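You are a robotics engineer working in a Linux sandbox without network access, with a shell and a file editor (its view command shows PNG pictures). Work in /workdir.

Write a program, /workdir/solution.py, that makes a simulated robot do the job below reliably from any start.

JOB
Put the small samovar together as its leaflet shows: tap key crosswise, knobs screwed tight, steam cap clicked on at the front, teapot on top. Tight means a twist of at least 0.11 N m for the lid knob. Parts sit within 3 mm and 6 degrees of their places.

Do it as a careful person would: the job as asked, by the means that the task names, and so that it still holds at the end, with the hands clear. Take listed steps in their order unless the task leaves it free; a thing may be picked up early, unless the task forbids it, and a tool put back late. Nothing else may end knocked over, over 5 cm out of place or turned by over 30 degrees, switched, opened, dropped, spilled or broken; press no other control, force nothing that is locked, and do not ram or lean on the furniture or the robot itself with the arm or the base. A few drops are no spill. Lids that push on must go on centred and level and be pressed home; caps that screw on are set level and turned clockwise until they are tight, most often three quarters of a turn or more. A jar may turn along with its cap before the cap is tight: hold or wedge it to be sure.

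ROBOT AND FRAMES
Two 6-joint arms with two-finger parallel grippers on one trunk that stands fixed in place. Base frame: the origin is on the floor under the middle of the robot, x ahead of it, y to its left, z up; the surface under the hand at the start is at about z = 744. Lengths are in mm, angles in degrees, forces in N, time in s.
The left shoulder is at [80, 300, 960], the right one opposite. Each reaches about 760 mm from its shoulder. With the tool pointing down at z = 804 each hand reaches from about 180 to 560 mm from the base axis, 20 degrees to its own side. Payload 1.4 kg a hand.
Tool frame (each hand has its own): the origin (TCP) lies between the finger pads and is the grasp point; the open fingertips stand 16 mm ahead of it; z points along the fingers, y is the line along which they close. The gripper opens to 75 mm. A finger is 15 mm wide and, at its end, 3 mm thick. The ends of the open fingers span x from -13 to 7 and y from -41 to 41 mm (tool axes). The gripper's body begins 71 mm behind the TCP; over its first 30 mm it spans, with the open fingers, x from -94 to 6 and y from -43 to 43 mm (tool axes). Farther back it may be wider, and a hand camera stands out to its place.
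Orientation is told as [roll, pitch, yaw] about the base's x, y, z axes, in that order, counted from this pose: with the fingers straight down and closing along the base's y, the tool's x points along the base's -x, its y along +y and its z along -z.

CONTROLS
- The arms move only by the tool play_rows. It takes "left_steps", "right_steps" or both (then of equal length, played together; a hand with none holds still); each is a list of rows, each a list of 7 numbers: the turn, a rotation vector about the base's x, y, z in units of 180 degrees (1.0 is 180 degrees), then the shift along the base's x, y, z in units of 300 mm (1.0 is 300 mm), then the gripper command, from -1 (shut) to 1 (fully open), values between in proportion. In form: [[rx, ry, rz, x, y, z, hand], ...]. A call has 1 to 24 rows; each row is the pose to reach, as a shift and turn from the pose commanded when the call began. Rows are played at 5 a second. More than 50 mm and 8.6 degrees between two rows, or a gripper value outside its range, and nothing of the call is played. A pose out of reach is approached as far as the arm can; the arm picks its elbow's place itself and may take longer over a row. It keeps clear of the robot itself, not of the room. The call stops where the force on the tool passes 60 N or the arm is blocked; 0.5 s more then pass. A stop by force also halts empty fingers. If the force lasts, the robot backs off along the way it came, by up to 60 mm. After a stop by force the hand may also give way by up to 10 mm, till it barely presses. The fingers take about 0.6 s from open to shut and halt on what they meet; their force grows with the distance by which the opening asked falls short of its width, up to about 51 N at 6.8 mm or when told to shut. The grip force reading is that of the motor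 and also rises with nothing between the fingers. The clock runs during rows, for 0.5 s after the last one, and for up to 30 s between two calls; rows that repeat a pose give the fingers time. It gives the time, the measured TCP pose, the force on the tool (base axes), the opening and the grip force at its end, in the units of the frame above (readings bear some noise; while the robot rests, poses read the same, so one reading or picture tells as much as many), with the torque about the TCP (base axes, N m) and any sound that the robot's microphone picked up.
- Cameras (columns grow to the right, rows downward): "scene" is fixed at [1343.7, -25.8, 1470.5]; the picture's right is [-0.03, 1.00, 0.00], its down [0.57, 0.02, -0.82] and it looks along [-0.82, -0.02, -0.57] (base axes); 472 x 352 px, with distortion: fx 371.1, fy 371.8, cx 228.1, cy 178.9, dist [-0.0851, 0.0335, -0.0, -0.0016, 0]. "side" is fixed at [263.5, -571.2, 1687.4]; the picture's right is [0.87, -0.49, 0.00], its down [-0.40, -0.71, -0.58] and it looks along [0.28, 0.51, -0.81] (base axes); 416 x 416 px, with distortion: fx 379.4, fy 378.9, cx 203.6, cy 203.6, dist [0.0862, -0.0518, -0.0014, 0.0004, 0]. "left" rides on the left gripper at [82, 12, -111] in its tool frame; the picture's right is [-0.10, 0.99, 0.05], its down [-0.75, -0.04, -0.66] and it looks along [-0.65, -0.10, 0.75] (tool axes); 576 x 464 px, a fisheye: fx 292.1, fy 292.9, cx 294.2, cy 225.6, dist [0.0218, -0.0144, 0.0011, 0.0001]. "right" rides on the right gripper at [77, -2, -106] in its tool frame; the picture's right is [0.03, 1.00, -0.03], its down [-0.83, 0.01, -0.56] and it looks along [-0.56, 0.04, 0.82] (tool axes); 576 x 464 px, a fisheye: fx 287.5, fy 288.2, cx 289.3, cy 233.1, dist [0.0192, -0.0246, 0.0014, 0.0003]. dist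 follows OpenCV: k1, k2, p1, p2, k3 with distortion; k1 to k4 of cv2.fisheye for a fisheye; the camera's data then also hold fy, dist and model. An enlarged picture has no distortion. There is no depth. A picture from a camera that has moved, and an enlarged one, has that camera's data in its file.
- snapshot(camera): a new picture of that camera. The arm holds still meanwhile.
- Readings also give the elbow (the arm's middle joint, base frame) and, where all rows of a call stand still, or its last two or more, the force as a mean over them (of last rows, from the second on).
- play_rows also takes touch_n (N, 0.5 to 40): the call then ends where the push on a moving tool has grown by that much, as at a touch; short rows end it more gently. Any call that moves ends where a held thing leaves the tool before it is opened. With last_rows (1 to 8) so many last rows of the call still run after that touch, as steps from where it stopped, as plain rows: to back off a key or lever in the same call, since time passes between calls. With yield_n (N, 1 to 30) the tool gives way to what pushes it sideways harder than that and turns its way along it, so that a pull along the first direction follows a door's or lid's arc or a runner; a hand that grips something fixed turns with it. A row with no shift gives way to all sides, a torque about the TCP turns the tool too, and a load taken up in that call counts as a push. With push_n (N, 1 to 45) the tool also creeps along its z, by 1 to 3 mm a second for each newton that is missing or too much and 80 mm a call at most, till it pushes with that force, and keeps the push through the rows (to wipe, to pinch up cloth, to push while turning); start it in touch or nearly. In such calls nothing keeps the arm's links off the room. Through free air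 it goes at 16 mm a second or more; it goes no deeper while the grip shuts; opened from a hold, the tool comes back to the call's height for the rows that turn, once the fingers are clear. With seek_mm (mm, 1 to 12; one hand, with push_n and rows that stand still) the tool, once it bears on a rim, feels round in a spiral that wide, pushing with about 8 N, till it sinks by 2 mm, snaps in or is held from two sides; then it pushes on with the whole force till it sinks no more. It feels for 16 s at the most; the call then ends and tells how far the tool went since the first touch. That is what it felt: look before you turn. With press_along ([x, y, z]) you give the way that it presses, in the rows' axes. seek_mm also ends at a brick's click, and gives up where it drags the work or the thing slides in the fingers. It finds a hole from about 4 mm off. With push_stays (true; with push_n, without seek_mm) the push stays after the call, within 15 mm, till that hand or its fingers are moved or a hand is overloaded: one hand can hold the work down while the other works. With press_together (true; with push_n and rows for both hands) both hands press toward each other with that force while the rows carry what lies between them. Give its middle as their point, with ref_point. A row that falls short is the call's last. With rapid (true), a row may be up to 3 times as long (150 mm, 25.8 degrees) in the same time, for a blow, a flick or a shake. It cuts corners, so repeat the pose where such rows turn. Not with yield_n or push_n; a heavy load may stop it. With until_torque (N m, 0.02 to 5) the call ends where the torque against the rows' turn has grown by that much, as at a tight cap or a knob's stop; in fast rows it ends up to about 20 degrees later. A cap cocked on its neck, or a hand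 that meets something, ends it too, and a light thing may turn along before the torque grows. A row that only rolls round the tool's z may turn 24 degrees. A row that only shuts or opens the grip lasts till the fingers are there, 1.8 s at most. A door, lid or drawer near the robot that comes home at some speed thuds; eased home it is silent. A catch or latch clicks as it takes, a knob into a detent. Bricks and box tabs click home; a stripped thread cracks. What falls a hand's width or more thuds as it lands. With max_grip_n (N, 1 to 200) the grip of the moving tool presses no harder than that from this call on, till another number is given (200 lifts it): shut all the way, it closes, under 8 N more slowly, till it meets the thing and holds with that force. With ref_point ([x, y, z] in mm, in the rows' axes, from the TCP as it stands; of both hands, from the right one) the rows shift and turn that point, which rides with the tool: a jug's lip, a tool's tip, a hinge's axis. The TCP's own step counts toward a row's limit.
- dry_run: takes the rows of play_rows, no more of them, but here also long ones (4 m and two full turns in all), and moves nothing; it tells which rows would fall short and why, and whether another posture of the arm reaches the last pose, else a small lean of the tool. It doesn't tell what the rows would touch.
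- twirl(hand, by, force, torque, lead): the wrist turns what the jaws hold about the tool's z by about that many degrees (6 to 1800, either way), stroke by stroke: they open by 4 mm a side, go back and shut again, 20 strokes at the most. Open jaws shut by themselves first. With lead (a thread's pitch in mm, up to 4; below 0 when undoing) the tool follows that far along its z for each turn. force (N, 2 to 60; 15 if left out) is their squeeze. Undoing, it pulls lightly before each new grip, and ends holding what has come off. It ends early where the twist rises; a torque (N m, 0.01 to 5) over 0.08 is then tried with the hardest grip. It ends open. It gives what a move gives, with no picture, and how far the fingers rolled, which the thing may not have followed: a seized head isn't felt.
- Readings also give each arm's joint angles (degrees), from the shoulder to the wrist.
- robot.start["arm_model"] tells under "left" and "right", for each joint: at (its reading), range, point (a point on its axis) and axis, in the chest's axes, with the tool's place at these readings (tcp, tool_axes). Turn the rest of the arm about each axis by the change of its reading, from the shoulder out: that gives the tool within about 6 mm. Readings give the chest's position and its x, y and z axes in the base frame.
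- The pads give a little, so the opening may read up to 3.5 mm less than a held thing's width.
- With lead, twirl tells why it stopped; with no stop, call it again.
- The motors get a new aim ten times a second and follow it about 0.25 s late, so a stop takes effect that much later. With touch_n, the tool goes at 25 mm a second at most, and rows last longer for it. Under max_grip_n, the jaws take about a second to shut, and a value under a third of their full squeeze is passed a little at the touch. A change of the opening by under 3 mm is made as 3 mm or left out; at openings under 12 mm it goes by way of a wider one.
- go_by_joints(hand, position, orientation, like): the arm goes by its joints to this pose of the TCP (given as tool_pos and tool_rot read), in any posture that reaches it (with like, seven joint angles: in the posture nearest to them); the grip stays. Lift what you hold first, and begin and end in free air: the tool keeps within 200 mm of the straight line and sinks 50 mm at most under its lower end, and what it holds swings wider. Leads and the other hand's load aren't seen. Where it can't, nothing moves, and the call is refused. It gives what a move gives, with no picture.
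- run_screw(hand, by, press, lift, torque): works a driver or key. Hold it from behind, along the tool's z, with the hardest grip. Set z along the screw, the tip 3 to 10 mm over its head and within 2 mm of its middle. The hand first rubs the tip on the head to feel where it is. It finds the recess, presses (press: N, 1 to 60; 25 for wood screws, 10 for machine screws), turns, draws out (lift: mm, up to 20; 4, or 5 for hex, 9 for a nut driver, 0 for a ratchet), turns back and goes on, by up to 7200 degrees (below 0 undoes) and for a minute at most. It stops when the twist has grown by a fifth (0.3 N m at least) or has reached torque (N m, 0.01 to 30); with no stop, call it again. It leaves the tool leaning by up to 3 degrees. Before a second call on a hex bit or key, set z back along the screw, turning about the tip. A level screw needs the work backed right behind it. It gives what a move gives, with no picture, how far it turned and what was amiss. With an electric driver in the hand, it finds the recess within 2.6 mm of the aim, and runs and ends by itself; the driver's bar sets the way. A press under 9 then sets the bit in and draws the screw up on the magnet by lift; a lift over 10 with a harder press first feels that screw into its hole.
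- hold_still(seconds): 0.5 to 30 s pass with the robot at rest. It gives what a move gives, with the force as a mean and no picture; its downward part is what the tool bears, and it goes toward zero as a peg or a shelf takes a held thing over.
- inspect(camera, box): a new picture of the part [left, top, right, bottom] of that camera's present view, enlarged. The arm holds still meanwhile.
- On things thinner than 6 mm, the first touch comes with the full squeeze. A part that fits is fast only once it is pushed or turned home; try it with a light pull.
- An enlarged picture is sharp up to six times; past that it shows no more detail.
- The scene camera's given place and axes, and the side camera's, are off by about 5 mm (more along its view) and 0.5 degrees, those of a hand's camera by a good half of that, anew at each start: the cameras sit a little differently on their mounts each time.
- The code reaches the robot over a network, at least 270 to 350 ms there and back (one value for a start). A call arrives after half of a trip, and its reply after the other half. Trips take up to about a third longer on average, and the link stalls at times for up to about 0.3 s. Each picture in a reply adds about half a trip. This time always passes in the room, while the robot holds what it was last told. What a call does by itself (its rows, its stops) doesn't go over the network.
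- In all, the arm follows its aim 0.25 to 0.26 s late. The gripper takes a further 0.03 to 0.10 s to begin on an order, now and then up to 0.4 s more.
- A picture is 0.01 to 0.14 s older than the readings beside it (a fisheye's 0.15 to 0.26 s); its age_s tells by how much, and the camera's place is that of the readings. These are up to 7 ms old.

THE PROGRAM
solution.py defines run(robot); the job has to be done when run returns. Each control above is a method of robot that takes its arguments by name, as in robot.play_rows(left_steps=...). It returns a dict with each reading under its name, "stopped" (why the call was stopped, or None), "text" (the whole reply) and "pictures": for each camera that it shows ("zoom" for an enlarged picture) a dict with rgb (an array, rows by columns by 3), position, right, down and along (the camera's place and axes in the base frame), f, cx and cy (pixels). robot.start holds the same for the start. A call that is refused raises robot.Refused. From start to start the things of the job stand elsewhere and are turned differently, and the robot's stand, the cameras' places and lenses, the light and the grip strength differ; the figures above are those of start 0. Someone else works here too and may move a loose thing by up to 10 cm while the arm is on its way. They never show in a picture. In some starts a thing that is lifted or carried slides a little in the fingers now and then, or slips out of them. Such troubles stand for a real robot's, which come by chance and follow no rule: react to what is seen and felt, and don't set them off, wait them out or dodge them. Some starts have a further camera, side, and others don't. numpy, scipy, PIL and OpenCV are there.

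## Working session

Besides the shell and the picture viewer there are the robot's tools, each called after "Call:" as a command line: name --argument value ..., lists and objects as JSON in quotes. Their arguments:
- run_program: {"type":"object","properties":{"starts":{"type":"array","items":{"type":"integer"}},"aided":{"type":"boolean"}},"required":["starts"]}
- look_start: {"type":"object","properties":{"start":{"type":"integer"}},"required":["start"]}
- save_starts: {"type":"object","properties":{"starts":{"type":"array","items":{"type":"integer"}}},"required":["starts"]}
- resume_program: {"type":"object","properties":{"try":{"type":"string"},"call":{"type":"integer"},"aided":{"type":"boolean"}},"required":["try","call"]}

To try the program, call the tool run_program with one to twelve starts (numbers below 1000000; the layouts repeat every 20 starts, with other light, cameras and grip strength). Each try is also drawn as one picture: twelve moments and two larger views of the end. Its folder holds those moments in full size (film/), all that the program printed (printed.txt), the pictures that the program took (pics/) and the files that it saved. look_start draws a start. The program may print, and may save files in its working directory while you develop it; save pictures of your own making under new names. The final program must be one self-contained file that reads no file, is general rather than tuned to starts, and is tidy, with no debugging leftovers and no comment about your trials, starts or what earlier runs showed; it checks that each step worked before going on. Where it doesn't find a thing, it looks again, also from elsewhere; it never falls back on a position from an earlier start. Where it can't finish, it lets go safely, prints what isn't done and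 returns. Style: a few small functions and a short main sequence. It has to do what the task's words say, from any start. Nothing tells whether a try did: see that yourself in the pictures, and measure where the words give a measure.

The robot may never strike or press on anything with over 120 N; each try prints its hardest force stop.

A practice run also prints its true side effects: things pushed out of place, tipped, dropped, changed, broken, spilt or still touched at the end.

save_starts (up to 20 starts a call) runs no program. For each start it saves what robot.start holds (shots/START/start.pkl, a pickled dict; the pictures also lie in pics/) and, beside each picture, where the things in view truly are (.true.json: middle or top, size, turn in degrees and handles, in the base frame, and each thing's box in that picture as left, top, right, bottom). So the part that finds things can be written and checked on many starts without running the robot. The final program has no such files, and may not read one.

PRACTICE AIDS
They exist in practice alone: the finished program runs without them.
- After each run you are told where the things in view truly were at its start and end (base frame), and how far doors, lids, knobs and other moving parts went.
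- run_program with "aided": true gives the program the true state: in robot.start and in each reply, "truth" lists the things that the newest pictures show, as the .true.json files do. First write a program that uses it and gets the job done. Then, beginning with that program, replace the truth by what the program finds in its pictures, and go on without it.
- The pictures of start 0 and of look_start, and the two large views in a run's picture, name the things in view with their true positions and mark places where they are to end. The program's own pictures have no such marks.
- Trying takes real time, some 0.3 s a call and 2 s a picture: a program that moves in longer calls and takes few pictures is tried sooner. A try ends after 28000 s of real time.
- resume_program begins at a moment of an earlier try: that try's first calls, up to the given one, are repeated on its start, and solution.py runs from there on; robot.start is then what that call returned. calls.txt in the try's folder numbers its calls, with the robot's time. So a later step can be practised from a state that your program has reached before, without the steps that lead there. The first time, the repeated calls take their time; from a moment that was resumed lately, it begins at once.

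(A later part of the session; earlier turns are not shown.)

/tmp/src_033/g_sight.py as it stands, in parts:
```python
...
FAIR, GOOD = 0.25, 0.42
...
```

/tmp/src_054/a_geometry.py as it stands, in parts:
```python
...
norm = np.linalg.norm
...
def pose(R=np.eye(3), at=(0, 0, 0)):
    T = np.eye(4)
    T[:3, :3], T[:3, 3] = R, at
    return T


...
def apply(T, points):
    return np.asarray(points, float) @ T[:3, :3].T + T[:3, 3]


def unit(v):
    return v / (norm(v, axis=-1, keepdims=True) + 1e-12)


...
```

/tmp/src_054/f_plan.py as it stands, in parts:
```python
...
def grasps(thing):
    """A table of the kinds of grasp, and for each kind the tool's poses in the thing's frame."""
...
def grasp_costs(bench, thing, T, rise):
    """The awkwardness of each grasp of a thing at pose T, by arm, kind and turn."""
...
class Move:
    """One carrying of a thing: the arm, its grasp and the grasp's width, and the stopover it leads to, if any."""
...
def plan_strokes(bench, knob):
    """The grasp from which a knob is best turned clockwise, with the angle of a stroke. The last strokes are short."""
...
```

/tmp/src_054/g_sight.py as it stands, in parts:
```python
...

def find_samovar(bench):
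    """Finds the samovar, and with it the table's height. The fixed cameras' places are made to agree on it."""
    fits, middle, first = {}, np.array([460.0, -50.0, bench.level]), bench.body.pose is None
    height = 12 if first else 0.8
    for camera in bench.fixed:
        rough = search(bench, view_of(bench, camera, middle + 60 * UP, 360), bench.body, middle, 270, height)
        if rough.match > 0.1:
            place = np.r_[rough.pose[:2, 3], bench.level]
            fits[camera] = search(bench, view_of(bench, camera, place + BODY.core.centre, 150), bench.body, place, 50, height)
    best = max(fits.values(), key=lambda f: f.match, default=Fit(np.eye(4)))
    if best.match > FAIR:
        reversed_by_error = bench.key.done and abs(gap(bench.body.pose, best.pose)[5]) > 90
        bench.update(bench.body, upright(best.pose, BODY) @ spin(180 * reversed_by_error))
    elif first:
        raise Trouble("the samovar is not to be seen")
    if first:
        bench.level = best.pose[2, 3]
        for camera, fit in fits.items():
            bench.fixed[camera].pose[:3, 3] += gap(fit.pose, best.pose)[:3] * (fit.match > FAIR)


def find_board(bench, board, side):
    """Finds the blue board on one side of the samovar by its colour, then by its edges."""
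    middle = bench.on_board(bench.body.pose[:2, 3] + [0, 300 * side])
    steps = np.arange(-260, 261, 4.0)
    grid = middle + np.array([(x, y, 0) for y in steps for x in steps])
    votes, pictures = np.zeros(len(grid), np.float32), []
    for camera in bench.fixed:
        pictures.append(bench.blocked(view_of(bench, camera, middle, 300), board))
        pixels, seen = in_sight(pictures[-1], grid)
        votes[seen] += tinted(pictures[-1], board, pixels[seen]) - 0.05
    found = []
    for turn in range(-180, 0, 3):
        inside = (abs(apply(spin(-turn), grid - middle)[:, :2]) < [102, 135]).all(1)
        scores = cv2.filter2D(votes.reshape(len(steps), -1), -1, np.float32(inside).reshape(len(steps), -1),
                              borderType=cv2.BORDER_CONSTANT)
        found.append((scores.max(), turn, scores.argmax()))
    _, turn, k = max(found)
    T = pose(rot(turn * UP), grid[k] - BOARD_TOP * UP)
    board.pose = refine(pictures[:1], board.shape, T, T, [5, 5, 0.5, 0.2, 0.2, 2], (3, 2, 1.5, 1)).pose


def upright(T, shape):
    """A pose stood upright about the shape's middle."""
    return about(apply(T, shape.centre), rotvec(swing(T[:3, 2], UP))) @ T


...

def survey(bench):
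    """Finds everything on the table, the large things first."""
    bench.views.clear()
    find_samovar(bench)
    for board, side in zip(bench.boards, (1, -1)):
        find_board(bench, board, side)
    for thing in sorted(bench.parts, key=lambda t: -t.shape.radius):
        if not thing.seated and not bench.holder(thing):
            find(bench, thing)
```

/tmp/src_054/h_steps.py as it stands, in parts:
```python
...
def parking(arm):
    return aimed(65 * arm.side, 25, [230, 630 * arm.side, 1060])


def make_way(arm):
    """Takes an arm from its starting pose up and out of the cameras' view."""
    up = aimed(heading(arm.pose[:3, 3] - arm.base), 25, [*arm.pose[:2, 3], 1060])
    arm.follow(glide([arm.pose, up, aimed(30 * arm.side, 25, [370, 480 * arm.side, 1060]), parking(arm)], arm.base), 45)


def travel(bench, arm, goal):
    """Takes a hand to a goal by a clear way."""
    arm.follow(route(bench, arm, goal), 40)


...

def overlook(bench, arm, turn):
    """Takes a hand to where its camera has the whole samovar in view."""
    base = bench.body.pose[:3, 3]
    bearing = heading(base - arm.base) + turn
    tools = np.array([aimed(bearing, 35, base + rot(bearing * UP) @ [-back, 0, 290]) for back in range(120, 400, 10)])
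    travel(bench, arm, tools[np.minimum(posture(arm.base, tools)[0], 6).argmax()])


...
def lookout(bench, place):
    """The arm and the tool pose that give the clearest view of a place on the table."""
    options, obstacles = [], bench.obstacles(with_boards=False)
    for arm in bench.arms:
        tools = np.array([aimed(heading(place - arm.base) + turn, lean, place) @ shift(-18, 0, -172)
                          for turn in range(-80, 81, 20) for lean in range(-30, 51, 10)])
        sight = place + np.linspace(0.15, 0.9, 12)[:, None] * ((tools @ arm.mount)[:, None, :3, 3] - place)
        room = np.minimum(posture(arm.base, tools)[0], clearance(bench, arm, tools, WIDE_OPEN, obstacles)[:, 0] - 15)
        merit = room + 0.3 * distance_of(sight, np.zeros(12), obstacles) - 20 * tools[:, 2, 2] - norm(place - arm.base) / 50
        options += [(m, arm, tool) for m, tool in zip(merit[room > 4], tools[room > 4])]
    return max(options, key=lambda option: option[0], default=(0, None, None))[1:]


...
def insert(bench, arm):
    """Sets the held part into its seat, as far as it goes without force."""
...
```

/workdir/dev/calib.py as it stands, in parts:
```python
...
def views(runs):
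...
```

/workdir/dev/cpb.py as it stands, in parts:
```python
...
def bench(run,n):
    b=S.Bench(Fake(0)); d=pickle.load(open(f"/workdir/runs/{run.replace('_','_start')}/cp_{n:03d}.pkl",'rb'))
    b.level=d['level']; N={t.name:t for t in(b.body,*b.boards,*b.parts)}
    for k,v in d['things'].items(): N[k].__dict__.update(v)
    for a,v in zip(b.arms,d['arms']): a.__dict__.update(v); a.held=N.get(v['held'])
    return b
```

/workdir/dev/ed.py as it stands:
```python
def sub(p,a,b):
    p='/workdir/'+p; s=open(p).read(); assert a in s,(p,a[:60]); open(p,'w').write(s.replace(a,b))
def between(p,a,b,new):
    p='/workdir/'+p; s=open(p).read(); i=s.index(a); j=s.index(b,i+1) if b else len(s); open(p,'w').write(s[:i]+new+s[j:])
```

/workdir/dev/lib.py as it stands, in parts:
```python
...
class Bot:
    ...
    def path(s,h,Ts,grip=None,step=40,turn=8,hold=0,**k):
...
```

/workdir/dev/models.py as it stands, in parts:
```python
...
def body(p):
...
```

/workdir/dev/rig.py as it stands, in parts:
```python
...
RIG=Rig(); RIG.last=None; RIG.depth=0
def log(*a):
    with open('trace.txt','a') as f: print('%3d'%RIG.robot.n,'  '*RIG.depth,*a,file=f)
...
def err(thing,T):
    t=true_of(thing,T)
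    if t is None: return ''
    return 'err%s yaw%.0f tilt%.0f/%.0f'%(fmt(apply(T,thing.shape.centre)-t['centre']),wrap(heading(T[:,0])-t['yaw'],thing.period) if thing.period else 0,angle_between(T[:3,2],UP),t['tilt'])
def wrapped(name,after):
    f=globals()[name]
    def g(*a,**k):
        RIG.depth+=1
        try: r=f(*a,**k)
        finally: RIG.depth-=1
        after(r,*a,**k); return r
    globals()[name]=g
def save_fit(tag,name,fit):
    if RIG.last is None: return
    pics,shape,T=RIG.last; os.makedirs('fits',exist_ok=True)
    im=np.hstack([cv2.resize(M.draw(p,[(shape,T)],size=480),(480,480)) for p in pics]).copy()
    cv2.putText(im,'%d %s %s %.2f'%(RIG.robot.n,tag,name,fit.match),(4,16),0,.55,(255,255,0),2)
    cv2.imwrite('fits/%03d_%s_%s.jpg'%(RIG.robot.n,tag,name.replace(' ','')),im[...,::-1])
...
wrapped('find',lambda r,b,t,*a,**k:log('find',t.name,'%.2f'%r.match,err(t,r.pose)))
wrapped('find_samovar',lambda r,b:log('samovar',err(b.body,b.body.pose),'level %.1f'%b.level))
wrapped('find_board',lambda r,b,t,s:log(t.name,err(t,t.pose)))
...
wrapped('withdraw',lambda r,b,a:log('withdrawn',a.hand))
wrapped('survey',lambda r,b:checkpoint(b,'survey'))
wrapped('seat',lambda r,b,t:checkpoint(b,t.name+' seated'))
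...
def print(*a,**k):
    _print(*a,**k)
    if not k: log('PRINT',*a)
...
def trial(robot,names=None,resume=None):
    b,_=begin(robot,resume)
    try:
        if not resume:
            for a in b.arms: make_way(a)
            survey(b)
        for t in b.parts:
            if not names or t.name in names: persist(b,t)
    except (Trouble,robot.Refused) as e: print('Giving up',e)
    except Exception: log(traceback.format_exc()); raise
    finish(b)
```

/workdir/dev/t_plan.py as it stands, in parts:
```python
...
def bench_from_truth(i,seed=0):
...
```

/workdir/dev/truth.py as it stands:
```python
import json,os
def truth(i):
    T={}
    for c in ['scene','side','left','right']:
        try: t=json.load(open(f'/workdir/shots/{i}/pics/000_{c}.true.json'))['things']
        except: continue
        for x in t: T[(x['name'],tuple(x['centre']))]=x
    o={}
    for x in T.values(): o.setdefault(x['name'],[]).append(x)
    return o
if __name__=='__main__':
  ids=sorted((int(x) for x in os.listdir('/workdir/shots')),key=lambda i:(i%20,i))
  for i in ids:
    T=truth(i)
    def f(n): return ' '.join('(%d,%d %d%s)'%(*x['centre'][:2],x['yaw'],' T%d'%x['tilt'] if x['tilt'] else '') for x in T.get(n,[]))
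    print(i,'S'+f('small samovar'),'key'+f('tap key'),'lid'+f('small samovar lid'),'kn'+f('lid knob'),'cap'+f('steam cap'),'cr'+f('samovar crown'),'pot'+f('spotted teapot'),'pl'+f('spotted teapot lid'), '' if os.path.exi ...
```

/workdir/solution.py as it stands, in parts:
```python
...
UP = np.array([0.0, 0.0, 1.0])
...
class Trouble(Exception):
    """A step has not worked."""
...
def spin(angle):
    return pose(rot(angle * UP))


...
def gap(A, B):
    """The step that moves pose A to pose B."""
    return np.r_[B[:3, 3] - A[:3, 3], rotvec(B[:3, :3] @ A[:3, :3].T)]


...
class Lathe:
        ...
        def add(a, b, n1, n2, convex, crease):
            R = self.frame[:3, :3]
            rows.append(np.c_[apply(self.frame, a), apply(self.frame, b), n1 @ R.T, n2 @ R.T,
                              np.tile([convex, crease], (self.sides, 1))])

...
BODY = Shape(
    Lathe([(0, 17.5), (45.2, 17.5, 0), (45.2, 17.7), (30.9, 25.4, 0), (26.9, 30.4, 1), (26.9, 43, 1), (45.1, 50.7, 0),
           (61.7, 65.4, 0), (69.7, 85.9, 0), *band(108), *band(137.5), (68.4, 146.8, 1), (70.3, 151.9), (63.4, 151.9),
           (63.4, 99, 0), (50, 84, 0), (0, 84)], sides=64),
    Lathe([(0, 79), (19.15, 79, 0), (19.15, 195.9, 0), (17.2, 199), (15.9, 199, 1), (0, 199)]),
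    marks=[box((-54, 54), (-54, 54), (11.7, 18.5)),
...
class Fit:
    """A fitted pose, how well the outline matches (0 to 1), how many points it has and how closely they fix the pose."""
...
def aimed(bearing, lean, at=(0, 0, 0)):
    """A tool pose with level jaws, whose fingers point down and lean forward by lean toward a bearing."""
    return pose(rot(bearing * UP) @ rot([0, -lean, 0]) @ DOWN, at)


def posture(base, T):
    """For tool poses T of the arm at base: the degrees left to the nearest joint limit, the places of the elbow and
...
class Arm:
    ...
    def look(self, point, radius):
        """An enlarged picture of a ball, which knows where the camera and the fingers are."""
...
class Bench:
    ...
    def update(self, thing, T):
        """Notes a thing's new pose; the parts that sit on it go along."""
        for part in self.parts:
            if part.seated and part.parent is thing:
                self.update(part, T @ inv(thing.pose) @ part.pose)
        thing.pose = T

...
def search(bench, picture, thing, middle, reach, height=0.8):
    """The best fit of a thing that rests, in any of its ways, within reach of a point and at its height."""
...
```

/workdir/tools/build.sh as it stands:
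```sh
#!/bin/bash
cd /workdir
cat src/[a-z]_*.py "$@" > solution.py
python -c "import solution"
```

```bash
cd /workdir/dev && cat > t_hold.py <<'E'
from t_plan import *
def put(a,T,o): a.read=T; a.opening=o
for i in range(int(sys.argv[1]),20,2):
    b=bench_from_truth(i); t0=time.time(); o=''
    for th in b.parts[:4]:
        th.pose=th.goal; th.seated=True; th.turned=1060
        if not th.fastens: continue
        for a in b.arms: put(a,S.parking(a),49); a.claim=[]
        lid=b.lid; (kinds,poses),costs=S.grasps(lid),S.grasp_costs(b,lid,lid.pose,0)
        m0=S.plan_strokes(b,th); best=(999,)
        away=np.array([[(lid.pose@T)[:3,0]@S.unit((th.centre-lid.centre)*[1,1,0])/max(S.norm((lid.pose@T)[:2,0]),1e-3) for T in row] for row in poses])
        for k in range(2):
            for turn in range(poses.shape[1]):
                for lo,hi in((-30,30),(30,55),(55,85)):
                    mask=np.full(costs.shape,np.inf); mask[k,(kinds.lean>=lo)&(kinds.lean<hi),turn]=0
                    h=S.Move(b,lid,costs,mask)
                    if h.cost>20: continue
                    T=lid.pose@h.grasp
                    if (S.apply(T,[-44,0,-130])-lid.centre)[:2]@S.unit((th.centre-lid.centre)[:2])>0: continue
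                    h.arm.claim=[T]; m=S.plan_strokes(b,th); h.arm.claim=[]
                    if h.cost+m.cost<best[0]: best=(h.cost+m.cost,h,m)
        o+=f' | alone {m0.arm.hand[0]}{m0.cost:.0f} '
        if len(best)>1: _,h,m=best; o+=f"H{h.arm.hand[0]}{h.lean}/{h.cost:.0f} {m.lean}s{m.sweep}/{m.cost:.0f}"
    print(i,b.body.pose[:2,3].round(),o,'%.0fs'%(time.time()-t0),flush=True)
E
(timeout 550 python3 t_hold.py 0 > /tmp/a0 & timeout 550 python3 t_hold.py 1 > /tmp/a1; wait); sort -n /tmp/a0 /tmp/a1
```

```text
0 [558. -17.]  | alone l2 Hr55/3 75s40/5 | alone r2 Hl60/7 60s60/3 2s
1 [448.  32.]  | alone r2 Hl55/3 70s60/3 | alone l2 Hr55/4 55s60/3 6s
2 [ 569. -185.]  | alone r3 Hr55/4 75s40/4 | alone r2  2s
3 [491. 107.]  | alone l2 Hr75/5 25s90/2 | alone r2 Hl55/5 70s60/4 4s
4 [ 443. -237.]  | alone r2 Hr55/4 70s40/4 | alone r2 Hl60/6 50s40/4 3s
5 [ 541. -190.]  | alone l3 Hr55/3 80s40/5 | alone r2  2s
6 [405.  -7.]  | alone l2 Hr55/3 65s60/3 | alone r2 Hl55/4 60s60/3 7s
7 [398. -33.]  | alone l2 Hr55/3 65s60/3 | alone r2 Hl55/4 60s60/3 7s
8 [ 490. -138.]  | alone r2 Hr55/4 65s60/3 | alone r2 Hl60/5 50s60/3 4s
9 [360. -86.]  | alone r2 Hl55/4 55s60/3 | alone l2 Hr55/4 50s60/2 10s
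10 [522.  19.]  | alone l2 Hr55/4 60s40/4 | alone r2 Hl55/6 60s60/3 4s
11 [ 529. -153.]  | alone l3 Hr55/3 75s40/5 | alone r2 Hl65/12 45s60/3 3s
12 [ 497. -224.]  | alone r2 Hr55/4 75s60/4 | alone r2 Hl60/7 60s40/4 3s
13 [433.  91.]  | alone l2 Hr55/3 60s60/3 | alone r2 Hl55/5 60s60/3 7s
14 [419. -89.]  | alone l2 Hr55/4 55s60/2 | alone r2 Hl60/5 45s60/2 8s
15 [466.  33.]  | alone l2 Hr55/3 70s60/3 | alone r2 Hl55/5 55s60/3 5s
16 [457. -72.]  | alone l3 Hr55/3 60s40/4 | alone r2 Hl35/4 70s40/5 5s
17 [446. -28.]  | alone l2 Hr55/4 55s60/3 | alone r2 Hl55/4 60s40/4 6s
18 [422. -80.]  | alone l2 Hr55/3 60s60/3 | alone r2 Hl40/4 70s40/4 6s
19 [ 562. -150.]  | alone l3 Hr55/3 80s40/6 | alone r3 Hl60/6 70s40/6 2s
```

```bash
cd /workdir && ls -d /tmp/src_*; grep -h 'plan_hold' runs/0*/trace.txt | awk '{print $3}' | sort | uniq -c; grep -l plan_hold runs/0*/trace.txt | head -3; cat dev/r3.py | head -40; cat dev/r4.py dev/mkcp.py; cat dev/proxy.py | head -50
```

```text
/tmp/src_032
/tmp/src_033
/tmp/src_037
/tmp/src_041
/tmp/src_054
/tmp/src_bak1
/tmp/src_old
     76 samovar
runs/036_start62/trace.txt
runs/037_start61/trace.txt
runs/037_start64/trace.txt
def run(robot):
    b,_=begin(robot,'/workdir/runs/033_start62/cp_303.pkl'); k=b.knobs[0]; RIG.patience=1
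    try:
        for a in b.arms: withdraw(b,a)
        k.disturbs=[b.lid]
        persist(b,k)
        draw_closer(b)
    except Exception: log(traceback.format_exc()); raise
    finish(b)
import glob
def which(robot):
    for f in sorted(glob.glob('/workdir/runs/*/cp_*.pkl'),reverse=True):
        n=int(f.split('cp_')[1][:-4]); c=os.path.dirname(f)+'/calls.txt'
        if os.path.exists(c):
            for l in open(c):
                w=l.split()
                if w[0]==str(n) and abs(float(w[1])-robot.start['time_s'])<0.45 and all(norm(a['read'][:3,3]-robot.start[h+'_tool_pos'])<3 for a,h in zip(pickle.load(open(f,'rb'))['arms'],HANDS) if h+'_tool_pos' in robot.start): return f
def run(robot):
    f=which(robot); _print(f)
    b,_=begin(robot,f)
    try:
        for t in [t for t in b.parts if not t.done][:COUNT]: persist(b,t)
    except Trouble as e: print('Giving up',e)
    except Exception: log(traceback.format_exc()); raise
    finish(b)
COUNT=1
import sys,pickle,glob
d='/workdir/runs/'+sys.argv[1].replace('_','_start'); n=int(sys.argv[2]); f=open(d+'/log.pks','rb'); st=None
while 1:
    try: e=pickle.load(f)
    except EOFError: break
    if e['call']=='case' and e['after']['n']==n: st=e['after']
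c=pickle.load(open(sorted(glob.glob(d+'/cp_*.pkl'))[0],'rb'))
pickle.dump(dict(st,start=c['start'],extra={}),open(d+'/cp_%03d.pkl'%n,'wb')); print('ok')
import pickle, cv2, numpy as np
class Proxy:
    """Logs every call; pictures are kept as JPEG."""
    def __init__(s,robot): s.r=robot; s.start=robot.start; s.Refused=robot.Refused; s.st=robot.start; s.tag=''; s.f=open('log.pks','wb'); s.n=0; s.truth=robot.start.get('truth'); s.extra=None
    def __getattr__(s,name):
        def call(**k):
            r=getattr(s.r,name)(**k); s.n+=1
            if 'left_tool_pos' in r: s.st=r
            if r.get('truth'): s.truth=r['truth']
            e=dict(call=name,args=k,n=s.n,name=s.tag,cam=k.get('camera'),text=r.get('text'),truth=r.get('truth'),st={a:b for a,b in s.st.items() if a not in('pictures','arm_model','truth')})
            for d in (r.get('pictures') or {}).values():
                e['pic']={**d,'rgb':cv2.imencode('.jpg',d['rgb'],[1,96,cv2.IMWRITE_JPEG_SAMPLING_FACTOR,cv2.IMWRITE_JPEG_SAMPLING_FACTOR_444])[1]}
            s.note(e); return r
        return call
    def note(s,e): pickle.dump(e,s.f); s.f.flush()
def read_log(path):
    out=[]
    with open(path,'rb') as f:
        while 1:
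            try: e=pickle.load(f)
            except (EOFError,pickle.UnpicklingError): return out
            if 'pic' in e: e['pic']['rgb']=cv2.imdecode(e['pic']['rgb'],1)
            out.append(e)
```

```bash
cd /workdir && sed -n 106,272p src/a_geometry.py; cat src/c_vision.py
```

```text
# faces, whether it is convex and whether it is a crease.

class Lathe:
    """A profile of (radius, height), running anticlockwise, turned about an axis.

    Sharp corners show as lines. A third value in a corner overrules that: 1 for a line, 0 for smooth, None for unseen.
    """

    def __init__(self, profile, at=(0, 0, 0), axis=UP, sides=40):
        self.corners, self.sides = profile, sides
        self.profile = np.array([c[:2] for c in profile], float)
        self.frame = pose(swing(UP, unit(np.array(axis, float))), at)
        self.low, self.high = self.profile[:, 1].min(), self.profile[:, 1].max()
        self.centre = apply(self.frame, (self.low + self.high) / 2 * UP)
        self.radius = np.hypot(self.profile[:, 0].max(), (self.high - self.low) / 2)

    @cached_property
    def edges(self):
        def ring(radius, height, offset=0.0):
            a = (np.arange(self.sides) + offset) * 2 * np.pi / self.sides
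            return np.c_[radius * np.cos(a), radius * np.sin(a), np.full(self.sides, height)]

        def add(a, b, n1, n2, convex, crease):
            R = self.frame[:3, :3]
            rows.append(np.c_[apply(self.frame, a), apply(self.frame, b), n1 @ R.T, n2 @ R.T,
                              np.tile([convex, crease], (self.sides, 1))])

        rows, ahead = [], np.roll(self.profile, -1, 0)
        along = unit(ahead - self.profile)
        for i, corner in enumerate(self.corners):
            (r0, z0), (r1, z1) = along[i - 1], along[i]
            crease = corner[2] if len(corner) > 2 else r0 * r1 + z0 * z1 < 0.9
            if corner[0] > 0 and crease is not None:
                add(ring(*corner[:2]), ring(*corner[:2], 1), ring(z0, -r0, 0.5), ring(z1, -r1, 0.5),
                    r0 * z1 - z0 * r1 > -1e-6, crease)
            if z1 > 0.05:
                add(ring(*corner[:2]), ring(*ahead[i]), ring(z1, -r1, -0.5), ring(z1, -r1, 0.5), True, False)
        return np.vstack(rows)

    @cached_property
    def field(self):
        size = np.ceil([4 * (self.high - self.low) + 240, 4 * self.profile[:, 0].max() + 120]).astype(int)
        mask = np.zeros(size, np.uint8)
        cv2.fillPoly(mask, [np.round(64 * (self.profile - [0, self.low - 30])).astype(np.int32)], 1, shift=4)
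        return (cv2.distanceTransform(1 - mask, cv2.DIST_L2, 5) - np.maximum(
            cv2.distanceTransform(mask, cv2.DIST_L2, 5) - 1, 0)) / 4

    def distance(self, points):
        q = apply(inv(self.frame), points)
        row, column = 4 * (q[..., 2] - self.low + 30) + 0.5, 4 * np.hypot(q[..., 0], q[..., 1]) + 0.5
        i, k = np.clip(row, 0, self.field.shape[0] - 1), np.minimum(column, self.field.shape[1] - 1)
        return self.field[i.astype(int), k.astype(int)] + np.maximum(abs(row - i), column - k) / 4


class Hull:
    """The convex solid round some points."""

    def __init__(self, points):
        points = np.array(points, float)
        hull = ConvexHull(points)
        self.planes = np.unique(hull.equations.round(5), axis=0)
        self.centre = (points.min(0) + points.max(0)) / 2
        self.radius = norm(points - self.centre, axis=1).max()
        normal = hull.equations[:, :3]
        self.edges = np.array([
            np.r_[points[np.delete(hull.simplices[i], k)].ravel(), normal[i], normal[j], 1, normal[i] @ normal[j] < 0.9]
            for i, around in enumerate(hull.neighbors) for k, j in enumerate(around)
            if i < j and normal[i] @ normal[j] < 0.9999])

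    def distance(self, points):
        return (points @ self.planes[:, :3].T + self.planes[:, 3]).max(-1)


class Placed:
    """A solid at another pose."""

    def __init__(self, solid, T):
        self.solid, self.back, self.centre, self.radius = solid, inv(T), apply(T, solid.centre), solid.radius
        a, b, first, second, flags = np.split(solid.edges, [3, 6, 9, 12], axis=1)
        self.edges = np.c_[apply(T, a), apply(T, b), first @ T[:3, :3].T, second @ T[:3, :3].T, flags]

    def distance(self, points):
        return self.solid.distance(apply(self.back, points))


class Balls:
    """The room that some balls take up."""

    def __init__(self, points, radii):
        self.points, self.radii = points.reshape(-1, 3), np.resize(radii, points.size // 3)
        self.centre = (self.points.min(0) + self.points.max(0)) / 2
        self.radius = (norm(self.points - self.centre, axis=1) + self.radii).max()

    def distance(self, points, reach):
        return reduce(np.minimum, (norm(points - point, axis=1) - r for point, r in zip(self.points, self.radii)), reach)


def box(xs, ys, zs):
    return Hull(list(itertools.product(xs, ys, zs)))


def rod(a, b, radius, end_radius=None, ends=1):
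    """A round bar from a to b; ends tells whether its ends show as lines."""
    length = norm(np.subtract(b, a))
    profile = [(0, 0), (radius, 0, ends), (end_radius or radius, length, ends), (0, length)]
    return Lathe(profile, a, np.subtract(b, a), 24)


def tube(points):
    """A bent bar through points of (x, y, z, radius)."""
    return [rod(a[:3], b[:3], a[3], b[3], None) for a, b in zip(points, points[1:])]


class Shape:
    """A thing made of solids.

    Its marks are the solids that show how an otherwise round thing is turned. Its bulk only takes up room.
    """

    def __init__(self, *solids, marks=(), bulk=()):
        self.solids, self.plain, self.marked = [*solids, *marks, *bulk], solids, marks
        self.edges = np.vstack([s.edges for s in (*solids, *marks)])
        self.core = Shape(*solids, bulk=bulk) if marks else self
        self.marks = Shape(*marks, bulk=(*solids, *bulk)) if marks else None
        corners = np.vstack([self.edges[:, :3], self.edges[:, 3:6]])
        self.centre = (corners.min(0) + corners.max(0)) / 2
        self.corners = corners[ConvexHull(corners).vertices]
        self.radius = norm(self.corners - self.centre, axis=1).max()

    @cached_property
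    def balls(self):
        """Rows of (x, y, z, radius) that fill the thing."""
        step = self.radius / 4.5
        grid = self.centre + step * np.array(list(itertools.product(range(-5, 6), repeat=3)))
        depth = self.distance(grid)
        return np.c_[grid, 0.6 * step - np.maximum(depth, 0)][depth < 0.55 * step]

    @cached_property
    def skin(self):
        """Some points spread through the thing's material."""
        points = self.centre + self.radius * np.random.default_rng(0).uniform(-1, 1, (20000, 3))
        return points[self.distance(points) < 0][:80]

    def distance(self, points, reach=30.0):
        """The distance of each point from the thing, up to reach."""
        result = np.full(len(points), float(reach))
        for solid in self.solids:
            near = norm(points - solid.centre, axis=1) < solid.radius + reach
            if near.any():
                result[near] = np.minimum(result[near], solid.distance(points[near]))
        return result

    def hides(self, points, eye):
        """Which of the points the thing hides from the eye."""
        hidden = np.zeros(len(points), bool)
        way, length = unit(eye - points), norm(eye - points, axis=1)
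        for solid in self.solids:
            middle = ((solid.centre - points) * way).sum(1)
            half = solid.radius ** 2 - ((solid.centre - points) ** 2).sum(1) + middle ** 2
            half = np.sqrt(np.maximum(half, 0))
            first, last = np.maximum(middle - half, 0), np.minimum(middle + half, length)
            test = np.flatnonzero((last > first) & ~hidden)
            if len(test):
                steps = np.linspace(0, 1, int(np.clip(solid.radius, 12, 48))) ** 1.4
                depth = first[test, None] + (last - first)[test, None] * steps
                hidden[test] = solid.distance(points[test, None] + depth[..., None] * way[test, None]).min(1) < -0.4
        return hidden


# ---------------------------------------------------------------- pictures

class Lens:
    """A camera's data: turns points in the camera's axes into pixels."""

    def __init__(self, data):
        u, _, v = np.linalg.svd(np.array([data["right"], data["down"], data["along"]], float).T)
        self.pose = pose(u @ v, data["position"])
        self.focal = np.array([data["f"], data.get("fy", data["f"])])
        self.middle = np.array([data["cx"], data["cy"]])
        self.size = np.array(data["rgb"].shape[1::-1])
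        self.model, self.dist = data.get("model"), data.get("dist")

    def pixels(self, points):
        if self.model == "fisheye":
            r = norm(points[..., :2], axis=-1, keepdims=True) + 1e-9
            angle = np.arctan2(r, points[..., 2:])
            flat = points[..., :2] / r * angle * np.polyval([*self.dist[3::-1], 1], np.minimum(angle, 1.5) ** 2)
        else:
            flat = points[..., :2] / np.maximum(points[..., 2:], 1e-3)
            if self.model == "radial":
                r2 = np.minimum((flat ** 2).sum(-1, keepdims=True), 1)
                flat = flat * (1 + self.dist[0] * r2 + self.dist[1] * r2 ** 2)
        return flat * self.focal + self.middle


class Picture(Lens):
    """An enlarged picture. Its pose is the camera's in the frame in which things are fitted."""

    def __init__(self, data):
        super().__init__(data)
        self.rgb = data["rgb"]
        self.blockers, self.riders = [], 0
        self._fields = {}

    def project(self, points):
        return self.pixels(apply(inv(self.pose), points))

    def move(self, change):
        """Moves the camera, and with it the first blockers, which ride on its hand."""
        self.pose = change @ self.pose
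        self.blockers = [(shape, change @ T if k < self.riders else T) for k, (shape, T) in enumerate(self.blockers)]

    def rays(self, pixels):
        flat = (np.asarray(pixels, float) - self.middle) / self.focal
        return unit(np.concatenate([flat, np.ones_like(flat[..., :1])], -1)) @ self.pose[:3, :3].T

    def scale(self, point):
        """Pixels to the millimetre at a point."""
        return self.focal[0] / max(apply(inv(self.pose), point)[2], 1)

    @cached_property
    def brightness(self):
        return np.median(self.rgb.max(2)) + 1

    @cached_property
    def tones(self):
        return 20 * np.sqrt(self.rgb.astype(np.float32) + 12)

    @cached_property
    def smooth(self):
        return cv2.GaussianBlur(self.tones, (0, 0), 0.9)

    def field(self, step):
        """How clear an edge is at each pixel and which way it runs, as a doubled angle, in a picture step times smaller."""
        if step not in self._fields:
            small = cv2.GaussianBlur(self.tones, (0, 0), 0.5 + 0.6 * step)[::step, ::step]
            gx, gy = cv2.Sobel(small, -1, 1, 0) / 8, cv2.Sobel(small, -1, 0, 1) / 8
            xx, yy, xy = (cv2.GaussianBlur((a * b).sum(2), (0, 0), 0.6) for a, b in ((gx, gx), (gy, gy), (gx, gy)))
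            around = cv2.dilate(xx + yy, np.ones((5, 5), np.uint8))
            self._fields[step] = np.dstack([xx - yy, 2 * xy]) / (0.6 * (xx + yy) + 0.4 * around + 12)[..., None]
        return self._fields[step]


def outline(picture, shape, T, count=300):
    """About count evenly spread points on the lines of a shape that show in a picture, and the lines' directions."""
    eye = apply(inv(T), picture.pose[:3, 3])
    e = shape.edges
    view = eye - (e[:, :3] + e[:, 3:6]) / 2
    faces = ((e[:, 6:9] * view).sum(1) > 0).astype(int) + ((e[:, 9:12] * view).sum(1) > 0)
    rows = np.flatnonzero(np.where(faces == 2, e[:, 13], (faces == 1) * e[:, 12]))
    ends = picture.project(apply(T, e[rows, :6].reshape(-1, 2, 3)))
    length = norm(np.diff(np.clip(ends, -20, picture.size + 20), axis=1)[:, 0], axis=1)
    length *= ((ends.max(1) > 0) & (ends.min(1) < picture.size)).all(1)
    total = np.cumsum(length)
    if not len(total) or total[-1] < 10:
        return np.zeros((0, 3)), np.zeros((0, 3))
    marks = np.arange(0.5, total[-1], max(total[-1] / count / 1.5, 2.0))
    k = np.searchsorted(total, marks)
    a, b = e[rows[k], :3], e[rows[k], 3:6]
    points = b + (a - b) * ((total[k] - marks) / length[k])[:, None]
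    pixels = picture.project(apply(T, points))
    keep = ((pixels > 3) & (pixels < picture.size - 4)).all(1)
    for other, place in [(shape, T), *picture.blockers]:
        if keep.any():
            keep[keep] = ~other.hides(apply(inv(place) @ T, points[keep]), apply(inv(place), picture.pose[:3, 3]))
    return points[keep], unit(b - a)[keep]


def normals(picture, T, points, ways):
    """Where outline points lie in a picture, and the outline's normals there."""
    pixels = picture.project(apply(T, points))
    along = unit(picture.project(apply(T, points + 0.1 * ways)) - pixels)
    return pixels, along[:, ::-1] * [1, -1]


def edges_across(picture, pixels, across, reach):
    """The offsets along each normal, and at each offset how clear an edge peaks there and just where."""
    offsets = np.arange(-reach - 2, reach + 3)
    grid = (pixels[:, None] + offsets[:, None] * across[:, None]).astype(np.float32)
    along = (across[:, None, ::-1] * [1, -1]).astype(np.float32)
    strips = [cv2.remap(picture.smooth, grid + s * along, None, cv2.INTER_LINEAR, borderMode=cv2.BORDER_REPLICATE)
              for s in (-2, 0, 2)]
    strip = sum(strips) / 3
    slope = norm(strip[:, 2:] - strip[:, :-2], axis=2) / 2
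    sideways = norm(strips[2] - strips[0], axis=2)[:, 2:-2] / 4
    before, peak, after = slope[:, :-2], slope[:, 1:-1], slope[:, 2:]
    clear = peak ** 2 / (peak ** 2 + 6 + 6 * sideways ** 2) * ((peak >= before) & (peak > after) & (peak > 1))
    return offsets[2:-2] + 0.5 * (after - before) / np.maximum(2 * peak - before - after, 1e-3) * (clear > 0), clear


def slopes(picture, T, points, pixels, across):
    """By how many pixels each part of a step would move the outline points along their normals."""
    world = apply(T, points)
    slope = np.stack([((picture.project(world + 0.01 * e) - pixels) * across).sum(1) / 0.01 for e in np.eye(3)], 1)
    return np.c_[slope, np.radians(np.cross(world - T[:3, 3], slope))]


def trust_in(clear, off, width):
    return clear / (1 + (off / width) ** 2) ** 2


def pull(picture, T, points, ways, width):
    """For each outline point: how far off its likeliest edge lies, how far to trust that, and how a step would move it."""
    pixels, across = normals(picture, T, points, ways)
    offsets, clear = edges_across(picture, pixels, across, int(2.5 * width) + 1)
    likely = trust_in(clear, offsets, width)
    best = np.arange(len(points)), likely.argmax(1)
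    return offsets[best], likely[best], slopes(picture, T, points, pixels, across)


class Fit:
    """A fitted pose, how well the outline matches (0 to 1), how many points it has and how closely they fix the pose."""

    def __init__(self, T, match=0.0, points=0, information=np.zeros((6, 6))):
        self.pose, self.match, self.points, self.information = T, match, points, information


def firmness(spread):
    return np.diag(1 / np.square(spread)) if np.ndim(spread) == 1 else np.linalg.inv(spread)


def explore(pictures, shape, T, prior, spread, scatter):
    """The best of many quick fits that begin at poses round T, with outlines scattered by about so many pixels."""
    reach, stiffness, tables = int(6 * scatter) + 4, firmness(spread), []
    for picture in pictures:
        points, ways = outline(picture, shape, T, 320 // len(pictures))
        if len(points) > 5:
            pixels, across = normals(picture, T, points, ways)
            tables.append((*edges_across(picture, pixels, across, reach), slopes(picture, T, points, pixels, across)))
    if not tables:
        return T
    offsets, clear, slope = map(np.concatenate, zip(*tables))
    each, grid, squares = np.arange(len(slope)), np.arange(-reach, reach + 1), slope[:, :, None] * slope[:, None]
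    steps = np.random.default_rng(0).multivariate_normal(np.zeros(6), np.linalg.inv(squares.mean(0) / scatter ** 2 + stiffness), 120)
    steps *= np.linspace(0, 1, len(steps))[:, None] ** 0.3
    for width in np.geomspace(0.7 * scatter + 0.6, 1.3, 3):
        likeliest = (clear[:, None] * np.float32(trust_in(1, grid - grid[:, None], width))).argmax(2)
        for _ in range(3):
            at = steps @ slope.T
            edge = each, likeliest[each, np.clip(np.round(at).astype(int) + reach, 0, 2 * reach)]
            off, strain = offsets[edge] - at, gap(T, prior) - steps
            trust = trust_in(clear[edge], off, width)
            weight = trust / (2.5 * width) ** 2
            steps += np.linalg.solve(np.tensordot(weight, squares, 1) + stiffness, ((weight * off) @ slope + strain @ stiffness)[..., None])[..., 0]
    return moved(T, steps[(trust.mean(1) - 0.003 * (strain @ stiffness * strain).sum(1)).argmax()])


def refine(pictures, shape, T, prior, spread, widths=(4, 2.5, 1.5, 1.0), count=300):
    """Moves a pose till the shape's outline lies on the pictures' edges; spread tells how far prior may be off."""
    stiffness = firmness(spread)
    for width in widths:
        lines = [(p, *outline(p, shape, T, count)) for p in pictures]
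        lines = [line for line in lines if len(line[1]) > 5]
        if not lines:
            return Fit(T)
        for _ in range(4):
            off, trust, slope = map(np.concatenate, zip(*(pull(p, T, points, ways, width) for p, points, ways in lines)))
            weighted = slope.T * trust / (2.5 * width) ** 2
            information = weighted @ slope
            T = moved(T, np.linalg.solve(information + stiffness, weighted @ off + stiffness @ gap(T, prior)))
    return Fit(T, trust.mean(), len(trust), information)


def slide(picture, shape, T, reach, grain):
    """Slides a shape's outline over a picture by up to reach mm, in steps of about grain mm.

    Gives the score of every shift, and a function that tells which pixel the shape's centre has after a shift.
    """
    centre = apply(T, shape.centre)
    step = int(np.clip(round(grain * picture.scale(centre)), 1, 8))
    r = int(np.clip(reach * picture.scale(centre), step, picture.size.max()) / step)
    points, ways = outline(picture, shape, T, 110)
    scores = np.zeros((2 * r + 1, 2 * r + 1), np.float32)
    if len(points) > 12:
        pixels, across = normals(picture, T, points, ways)
        field = picture.field(step)
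        first, second = (np.pad(field[..., k], r + 1) for k in (0, 1))
        for (u, v), (x, y) in zip(np.round(pixels / step).astype(int) + 1, across.astype(np.float32)):
            window = slice(v, v + 2 * r + 1), slice(u, u + 2 * r + 1)
            scores += first[window] * (x * x - y * y) + second[window] * (2 * x * y)
        scores /= len(points) + 8
    return scores, picture.project(centre) + step * (np.moveaxis(np.indices(scores.shape)[::-1], 0, -1) - r)


def peaks(scores, count):
    """The places of the highest local maxima."""
    rows, columns = np.nonzero((scores >= cv2.dilate(scores, np.ones((5, 5), np.uint8))) & (scores > 0))
    order = np.argsort(-scores[rows, columns])[:count]
    return list(zip(rows[order], columns[order]))


def best_turn(picture, shape, T, turns):
    """Turns a pose about its own axis, within a range, till the shape's marks lie on the picture's edges."""
    def score(turn):
        points, ways = outline(picture, shape.marks, T @ spin(turn), 70)
        return pull(picture, T @ spin(turn), points, ways, 2.5)[1].sum() / (len(points) + 10) if len(points) else 0

    def merit(U):
        points, ways = outline(picture, shape.marks, U, 3000)
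        favour = 1.25 if abs(gap(T, U)[5]) < 6 else 1
        return favour * (pull(picture, U, points, ways, 1.0)[1] - 0.15).sum() if len(points) else 0

    step = np.clip(np.degrees(4 / picture.scale(T[:3, 3]) / shape.radius), 0.8, 3)
    angles = np.arange(-turns, turns, step)
    tops = [T @ spin(angles[k]) for _, k in peaks(np.array([[score(a) for a in angles]], np.float32), 10 if turns > 30 else 4)]
    return max([refine([picture], shape, U, U, [2, 2, 2, 1, 1, 2], (2, 1.2)).pose for U in [T] + tops], key=merit)


def candidates(picture, shape, guesses, reach, level):
    """Poses near the guessed ones at which the outline may lie, each with its guess, the likeliest first.

    With level, they keep the guesses' heights; else their distances from the camera.
    """
    found, eye = [], picture.pose[:3, 3]
    for T in guesses:
        scores, pixels = slide(picture, shape, T, reach, shape.radius / 40)
        line = apply(T, shape.centre) - eye
        for place in peaks(scores, 3):
            ray = picture.rays(pixels[place])
            turn = swing(line, ray)
            change = shift(*(ray * line[2] / ray[2] - line)) if level else pose(turn, eye - turn @ eye)
            found.append((scores[place], change @ T, change @ T if level else T))
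    found.sort(key=lambda f: -f[0])
    return [(start, guess) for score, start, guess in found if score > 0.5 * found[0][0]]


def locate(pictures, shape, starts, spread, turns=0, merit=lambda fit: fit.match * fit.points / (fit.points + 10)):
    """The best fit of a shape from some candidates; spread gives how far a guess may be off."""
    fits = [(refine(pictures[:1], shape.core if turns > 30 else shape, start, guess, spread(guess), (5, 3, 2), 160), guess)
            for start, guess in starts]
    if not fits:
        return Fit(np.eye(4))
    best, guess = max(fits, key=lambda f: merit(f[0]))
    scatter = np.clip(0.02 * shape.radius * pictures[0].scale(best.pose[:3, 3]), 1.5, 5)
    T = rough = explore(pictures[:1], shape.core if turns > 30 else shape, best.pose, guess, spread(guess), scatter)
    if shape.marks and turns:
        T = best_turn(pictures[0], shape, rough, turns)
        guess = guess @ spin(gap(rough, T)[5])
    T = explore(pictures, shape, T, guess, spread(guess), max(scatter / 2, 1.5))
    return refine(pictures, shape, T, guess, spread(guess), (1.5, 1.0), 400)


def fit_near(picture, shape, guesses, reach, spread, turns=0, grain=0.05):
    """The best fit of a shape within reach of any guessed pose; grain is the share by which its distance is varied."""
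    line = apply(guesses[0], shape.centre) - picture.pose[:3, 3]
    count = int(0.7 * reach / (grain * norm(line)))
    guesses = [shift(*(grain * k * line)) @ T for T in guesses for k in range(-count, count + 1)]
    starts = candidates(picture, shape.core if turns > 30 else shape, guesses, reach, level=False)
    return locate([picture], shape, starts[:6], lambda _: spread, turns)


def enlarge(robot, camera, lens, point, radius):
    """An enlarged picture of a ball, whose middle is given in the camera's axes."""
    sideways = unit(np.cross([0, 1, 0], point))
    rim = lens.pixels(point + radius * np.array([sideways, -sideways, *np.outer([1, -1], unit(np.cross(point, sideways)))]))
    half = np.clip((rim.max(0) - rim.min(0)) / 2, lens.size.min() / 14, lens.size.min() * 0.4)
    middle = np.clip((rim.max(0) + rim.min(0)) / 2, half, lens.size - half)
    corners = np.round(np.r_[middle - half, middle + half]).astype(int).tolist()
    return Picture(robot.inspect(camera=camera, box=corners)["pictures"]["zoom"])
```

```bash
cd /workdir && tools/build.sh && python3 - <<'E'
import ast,re,collections
s=open('solution.py').read(); t=ast.parse(s)
words=collections.Counter(re.findall(r'[A-Za-z_]\w*',re.sub(r'"""[\s\S]*?"""|#.*','',s)))
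names=set()
for n in ast.walk(t):
    if isinstance(n,(ast.FunctionDef,ast.ClassDef)): names.add(n.name)
    if isinstance(n,ast.Attribute) and isinstance(n.ctx,ast.Store): names.add(n.attr)
    if isinstance(n,ast.Name) and isinstance(n.ctx,ast.Store): names.add(n.id)
    if isinstance(n,ast.alias): names.add((n.asname or n.name))
print('used once:',[n for n in names if words[n]<2])
for f in ast.walk(t):
    if isinstance(f,ast.FunctionDef):
        loads={n.id for n in ast.walk(f) if isinstance(n,ast.Name) and isinstance(n.ctx,ast.Load)}
        st={n.id for n in ast.walk(f) if isinstance(n,ast.Name) and isinstance(n.ctx,ast.Store)}|{a.arg for a in f.args.args}
        u=st-loads-{'_','self'}
        if u: print(f.name,u)
print(max(len(l) for l in s.split('\n')), len(s.split('\n')), sorted(((f.end_lineno-f.lineno,f.name) for f in ast.walk(t) if isinstance(f,ast.FunctionDef)),reverse=True)[:8])
print([l for l in s.split('\n') if re.search(r'open\(|truth|pickle|\bos\.|time\.|trial|start \d|debug',l)])
E
```

```text
used once: ['run']
148 2071 [(46, 'route'), (33, '__init__'), (32, 'see'), (25, 'press_home'), (23, 'explore'), (22, 'outline'), (20, 'posture'), (20, 'edges')]
[]
```

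```bash
cd /workdir && python3 --version && python3 - <<'E'
import sys; sys.path.insert(0,'dev')
from ed import sub, between
between('src/g_sight.py','def find_samovar(bench):','def find_board(','''def sight_samovar(bench, look):
    """The best fit of the samovar, anywhere in the arms' reach, in one camera; look gives that camera's picture of a ball."""
    middle, height = np.array([460.0, -50.0, bench.level]), 12 if bench.body.pose is None else 0.8
    fit = search(bench, look(middle + 60 * UP, 360), bench.body, middle, 270, height)
    if fit.match > 0.1:
        place = np.r_[fit.pose[:2, 3], bench.level]
        fit = search(bench, look(place + BODY.core.centre, 150), bench.body, place, 50, height)
    return fit


def find_samovar(bench, arms):
    """Finds the samovar, and with it the table's height. The fixed cameras' places are made to agree on it."""
    looks = [partial(view_of, bench, camera) for camera in bench.fixed] + [arm.look for arm in arms]
    fits, first = [sight_samovar(bench, look) for look in looks], bench.body.pose is None
    best = max(fits, key=lambda f: f.match)
    if best.match > FAIR:
        reversed_by_error = bench.key.done and abs(gap(bench.body.pose, best.pose)[5]) > 90
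        bench.update(bench.body, upright(best.pose, BODY) @ spin(180 * reversed_by_error))
    elif first:
        raise Trouble("the samovar is not to be seen")
    if first:
        bench.level = best.pose[2, 3]
        for lens, fit in zip(bench.fixed.values(), fits):
            lens.pose[:3, 3] += gap(fit.pose, best.pose)[:3] * (fit.match > FAIR)


''')
sub('src/g_sight.py','''def survey(bench):
    """Finds everything on the table, the large things first."""
    bench.views.clear()
    find_samovar(bench)
''','''def survey(bench, arms=()):
    """Finds everything on the table, the large things first. Some arms' cameras may help to look for the samovar."""
    bench.views.clear()
    find_samovar(bench, arms)
''')
sub('src/h_steps.py','''def overlook(''','''def take_stock(bench):
    """Clears the view and finds everything. If the fixed cameras miss the samovar, the hands look over the table too."""
    for arm in bench.arms:
        make_way(arm)
    for k, arm in enumerate(bench.arms):
        with contextlib.suppress(Trouble):
            return survey(bench, bench.arms[:k])
        travel(bench, arm, aimed(-45 * arm.side, 70, [370, 300 * arm.side, 1100]))
    survey(bench, bench.arms)


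def overlook(''')
sub('src/h_steps.py','''        for arm in bench.arms:
            make_way(arm)
        survey(bench)
        for thing''','''        take_stock(bench)
        for thing''')
sub('dev/rig.py',"wrapped('find_samovar',lambda r,b:","wrapped('find_samovar',lambda r,b,*a:")
sub('dev/rig.py',"wrapped('survey',lambda r,b:","wrapped('survey',lambda r,b,*a:")
sub('dev/rig.py','''            for a in b.arms: make_way(a)
            survey(b)
''','''            take_stock(b)
''')
E
cat > dev/r8.py <<'E'
_sight=sight_samovar
def sight_samovar(b,look):
    if b.body.pose is None and isinstance(look,partial): return Fit(np.eye(4))
    f=_sight(b,look); log('sight %.2f'%f.match,err(b.body,f.pose)); save_fit('sight','samovar',f); return f
def run(robot):
    RIG.patience=2
    trial(robot,['tap key'])
E
tools/build.sh && python3 - <<'E'
import solution as S, numpy as np
for side in (1,-1):
    print(S.posture(np.array([60,300.*side,960]),S.aimed(-45*side,70,[370,300*side,1100]))[0])
E
tools/build.sh dev/rig.py dev/r8.py && python3 -c "import solution"
```

```text
Python 3.13.15
25.706812809295037
25.70681280929503
```

```bash
cd /workdir && tools/build.sh && python3 - <<'E'
import solution as S, numpy as np
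for b,l,p in [(-60,40,[400,200,1060]),(-50,40,[380,200,1060]),(-50,45,[350,200,1060]),(-45,40,[330,180,1060])]:
    print(b,l,p,S.posture(np.array([60,300.,960]),S.aimed(b,l,p))[0])
E
sed -i 's/aimed(-45 \* arm.side, 70, \[370, 300 \* arm.side, 1100\])/aimed(-50 * arm.side, 45, [350, 200 * arm.side, 1060])/' src/h_steps.py && tools/build.sh dev/rig.py dev/r8.py
```

```text
-60 40 [400, 200, 1060] 25.26725703187661
-50 40 [380, 200, 1060] 31.426152219197633
-50 45 [350, 200, 1060] 36.01822032225246
-45 40 [330, 180, 1060] 33.878645204006204
```

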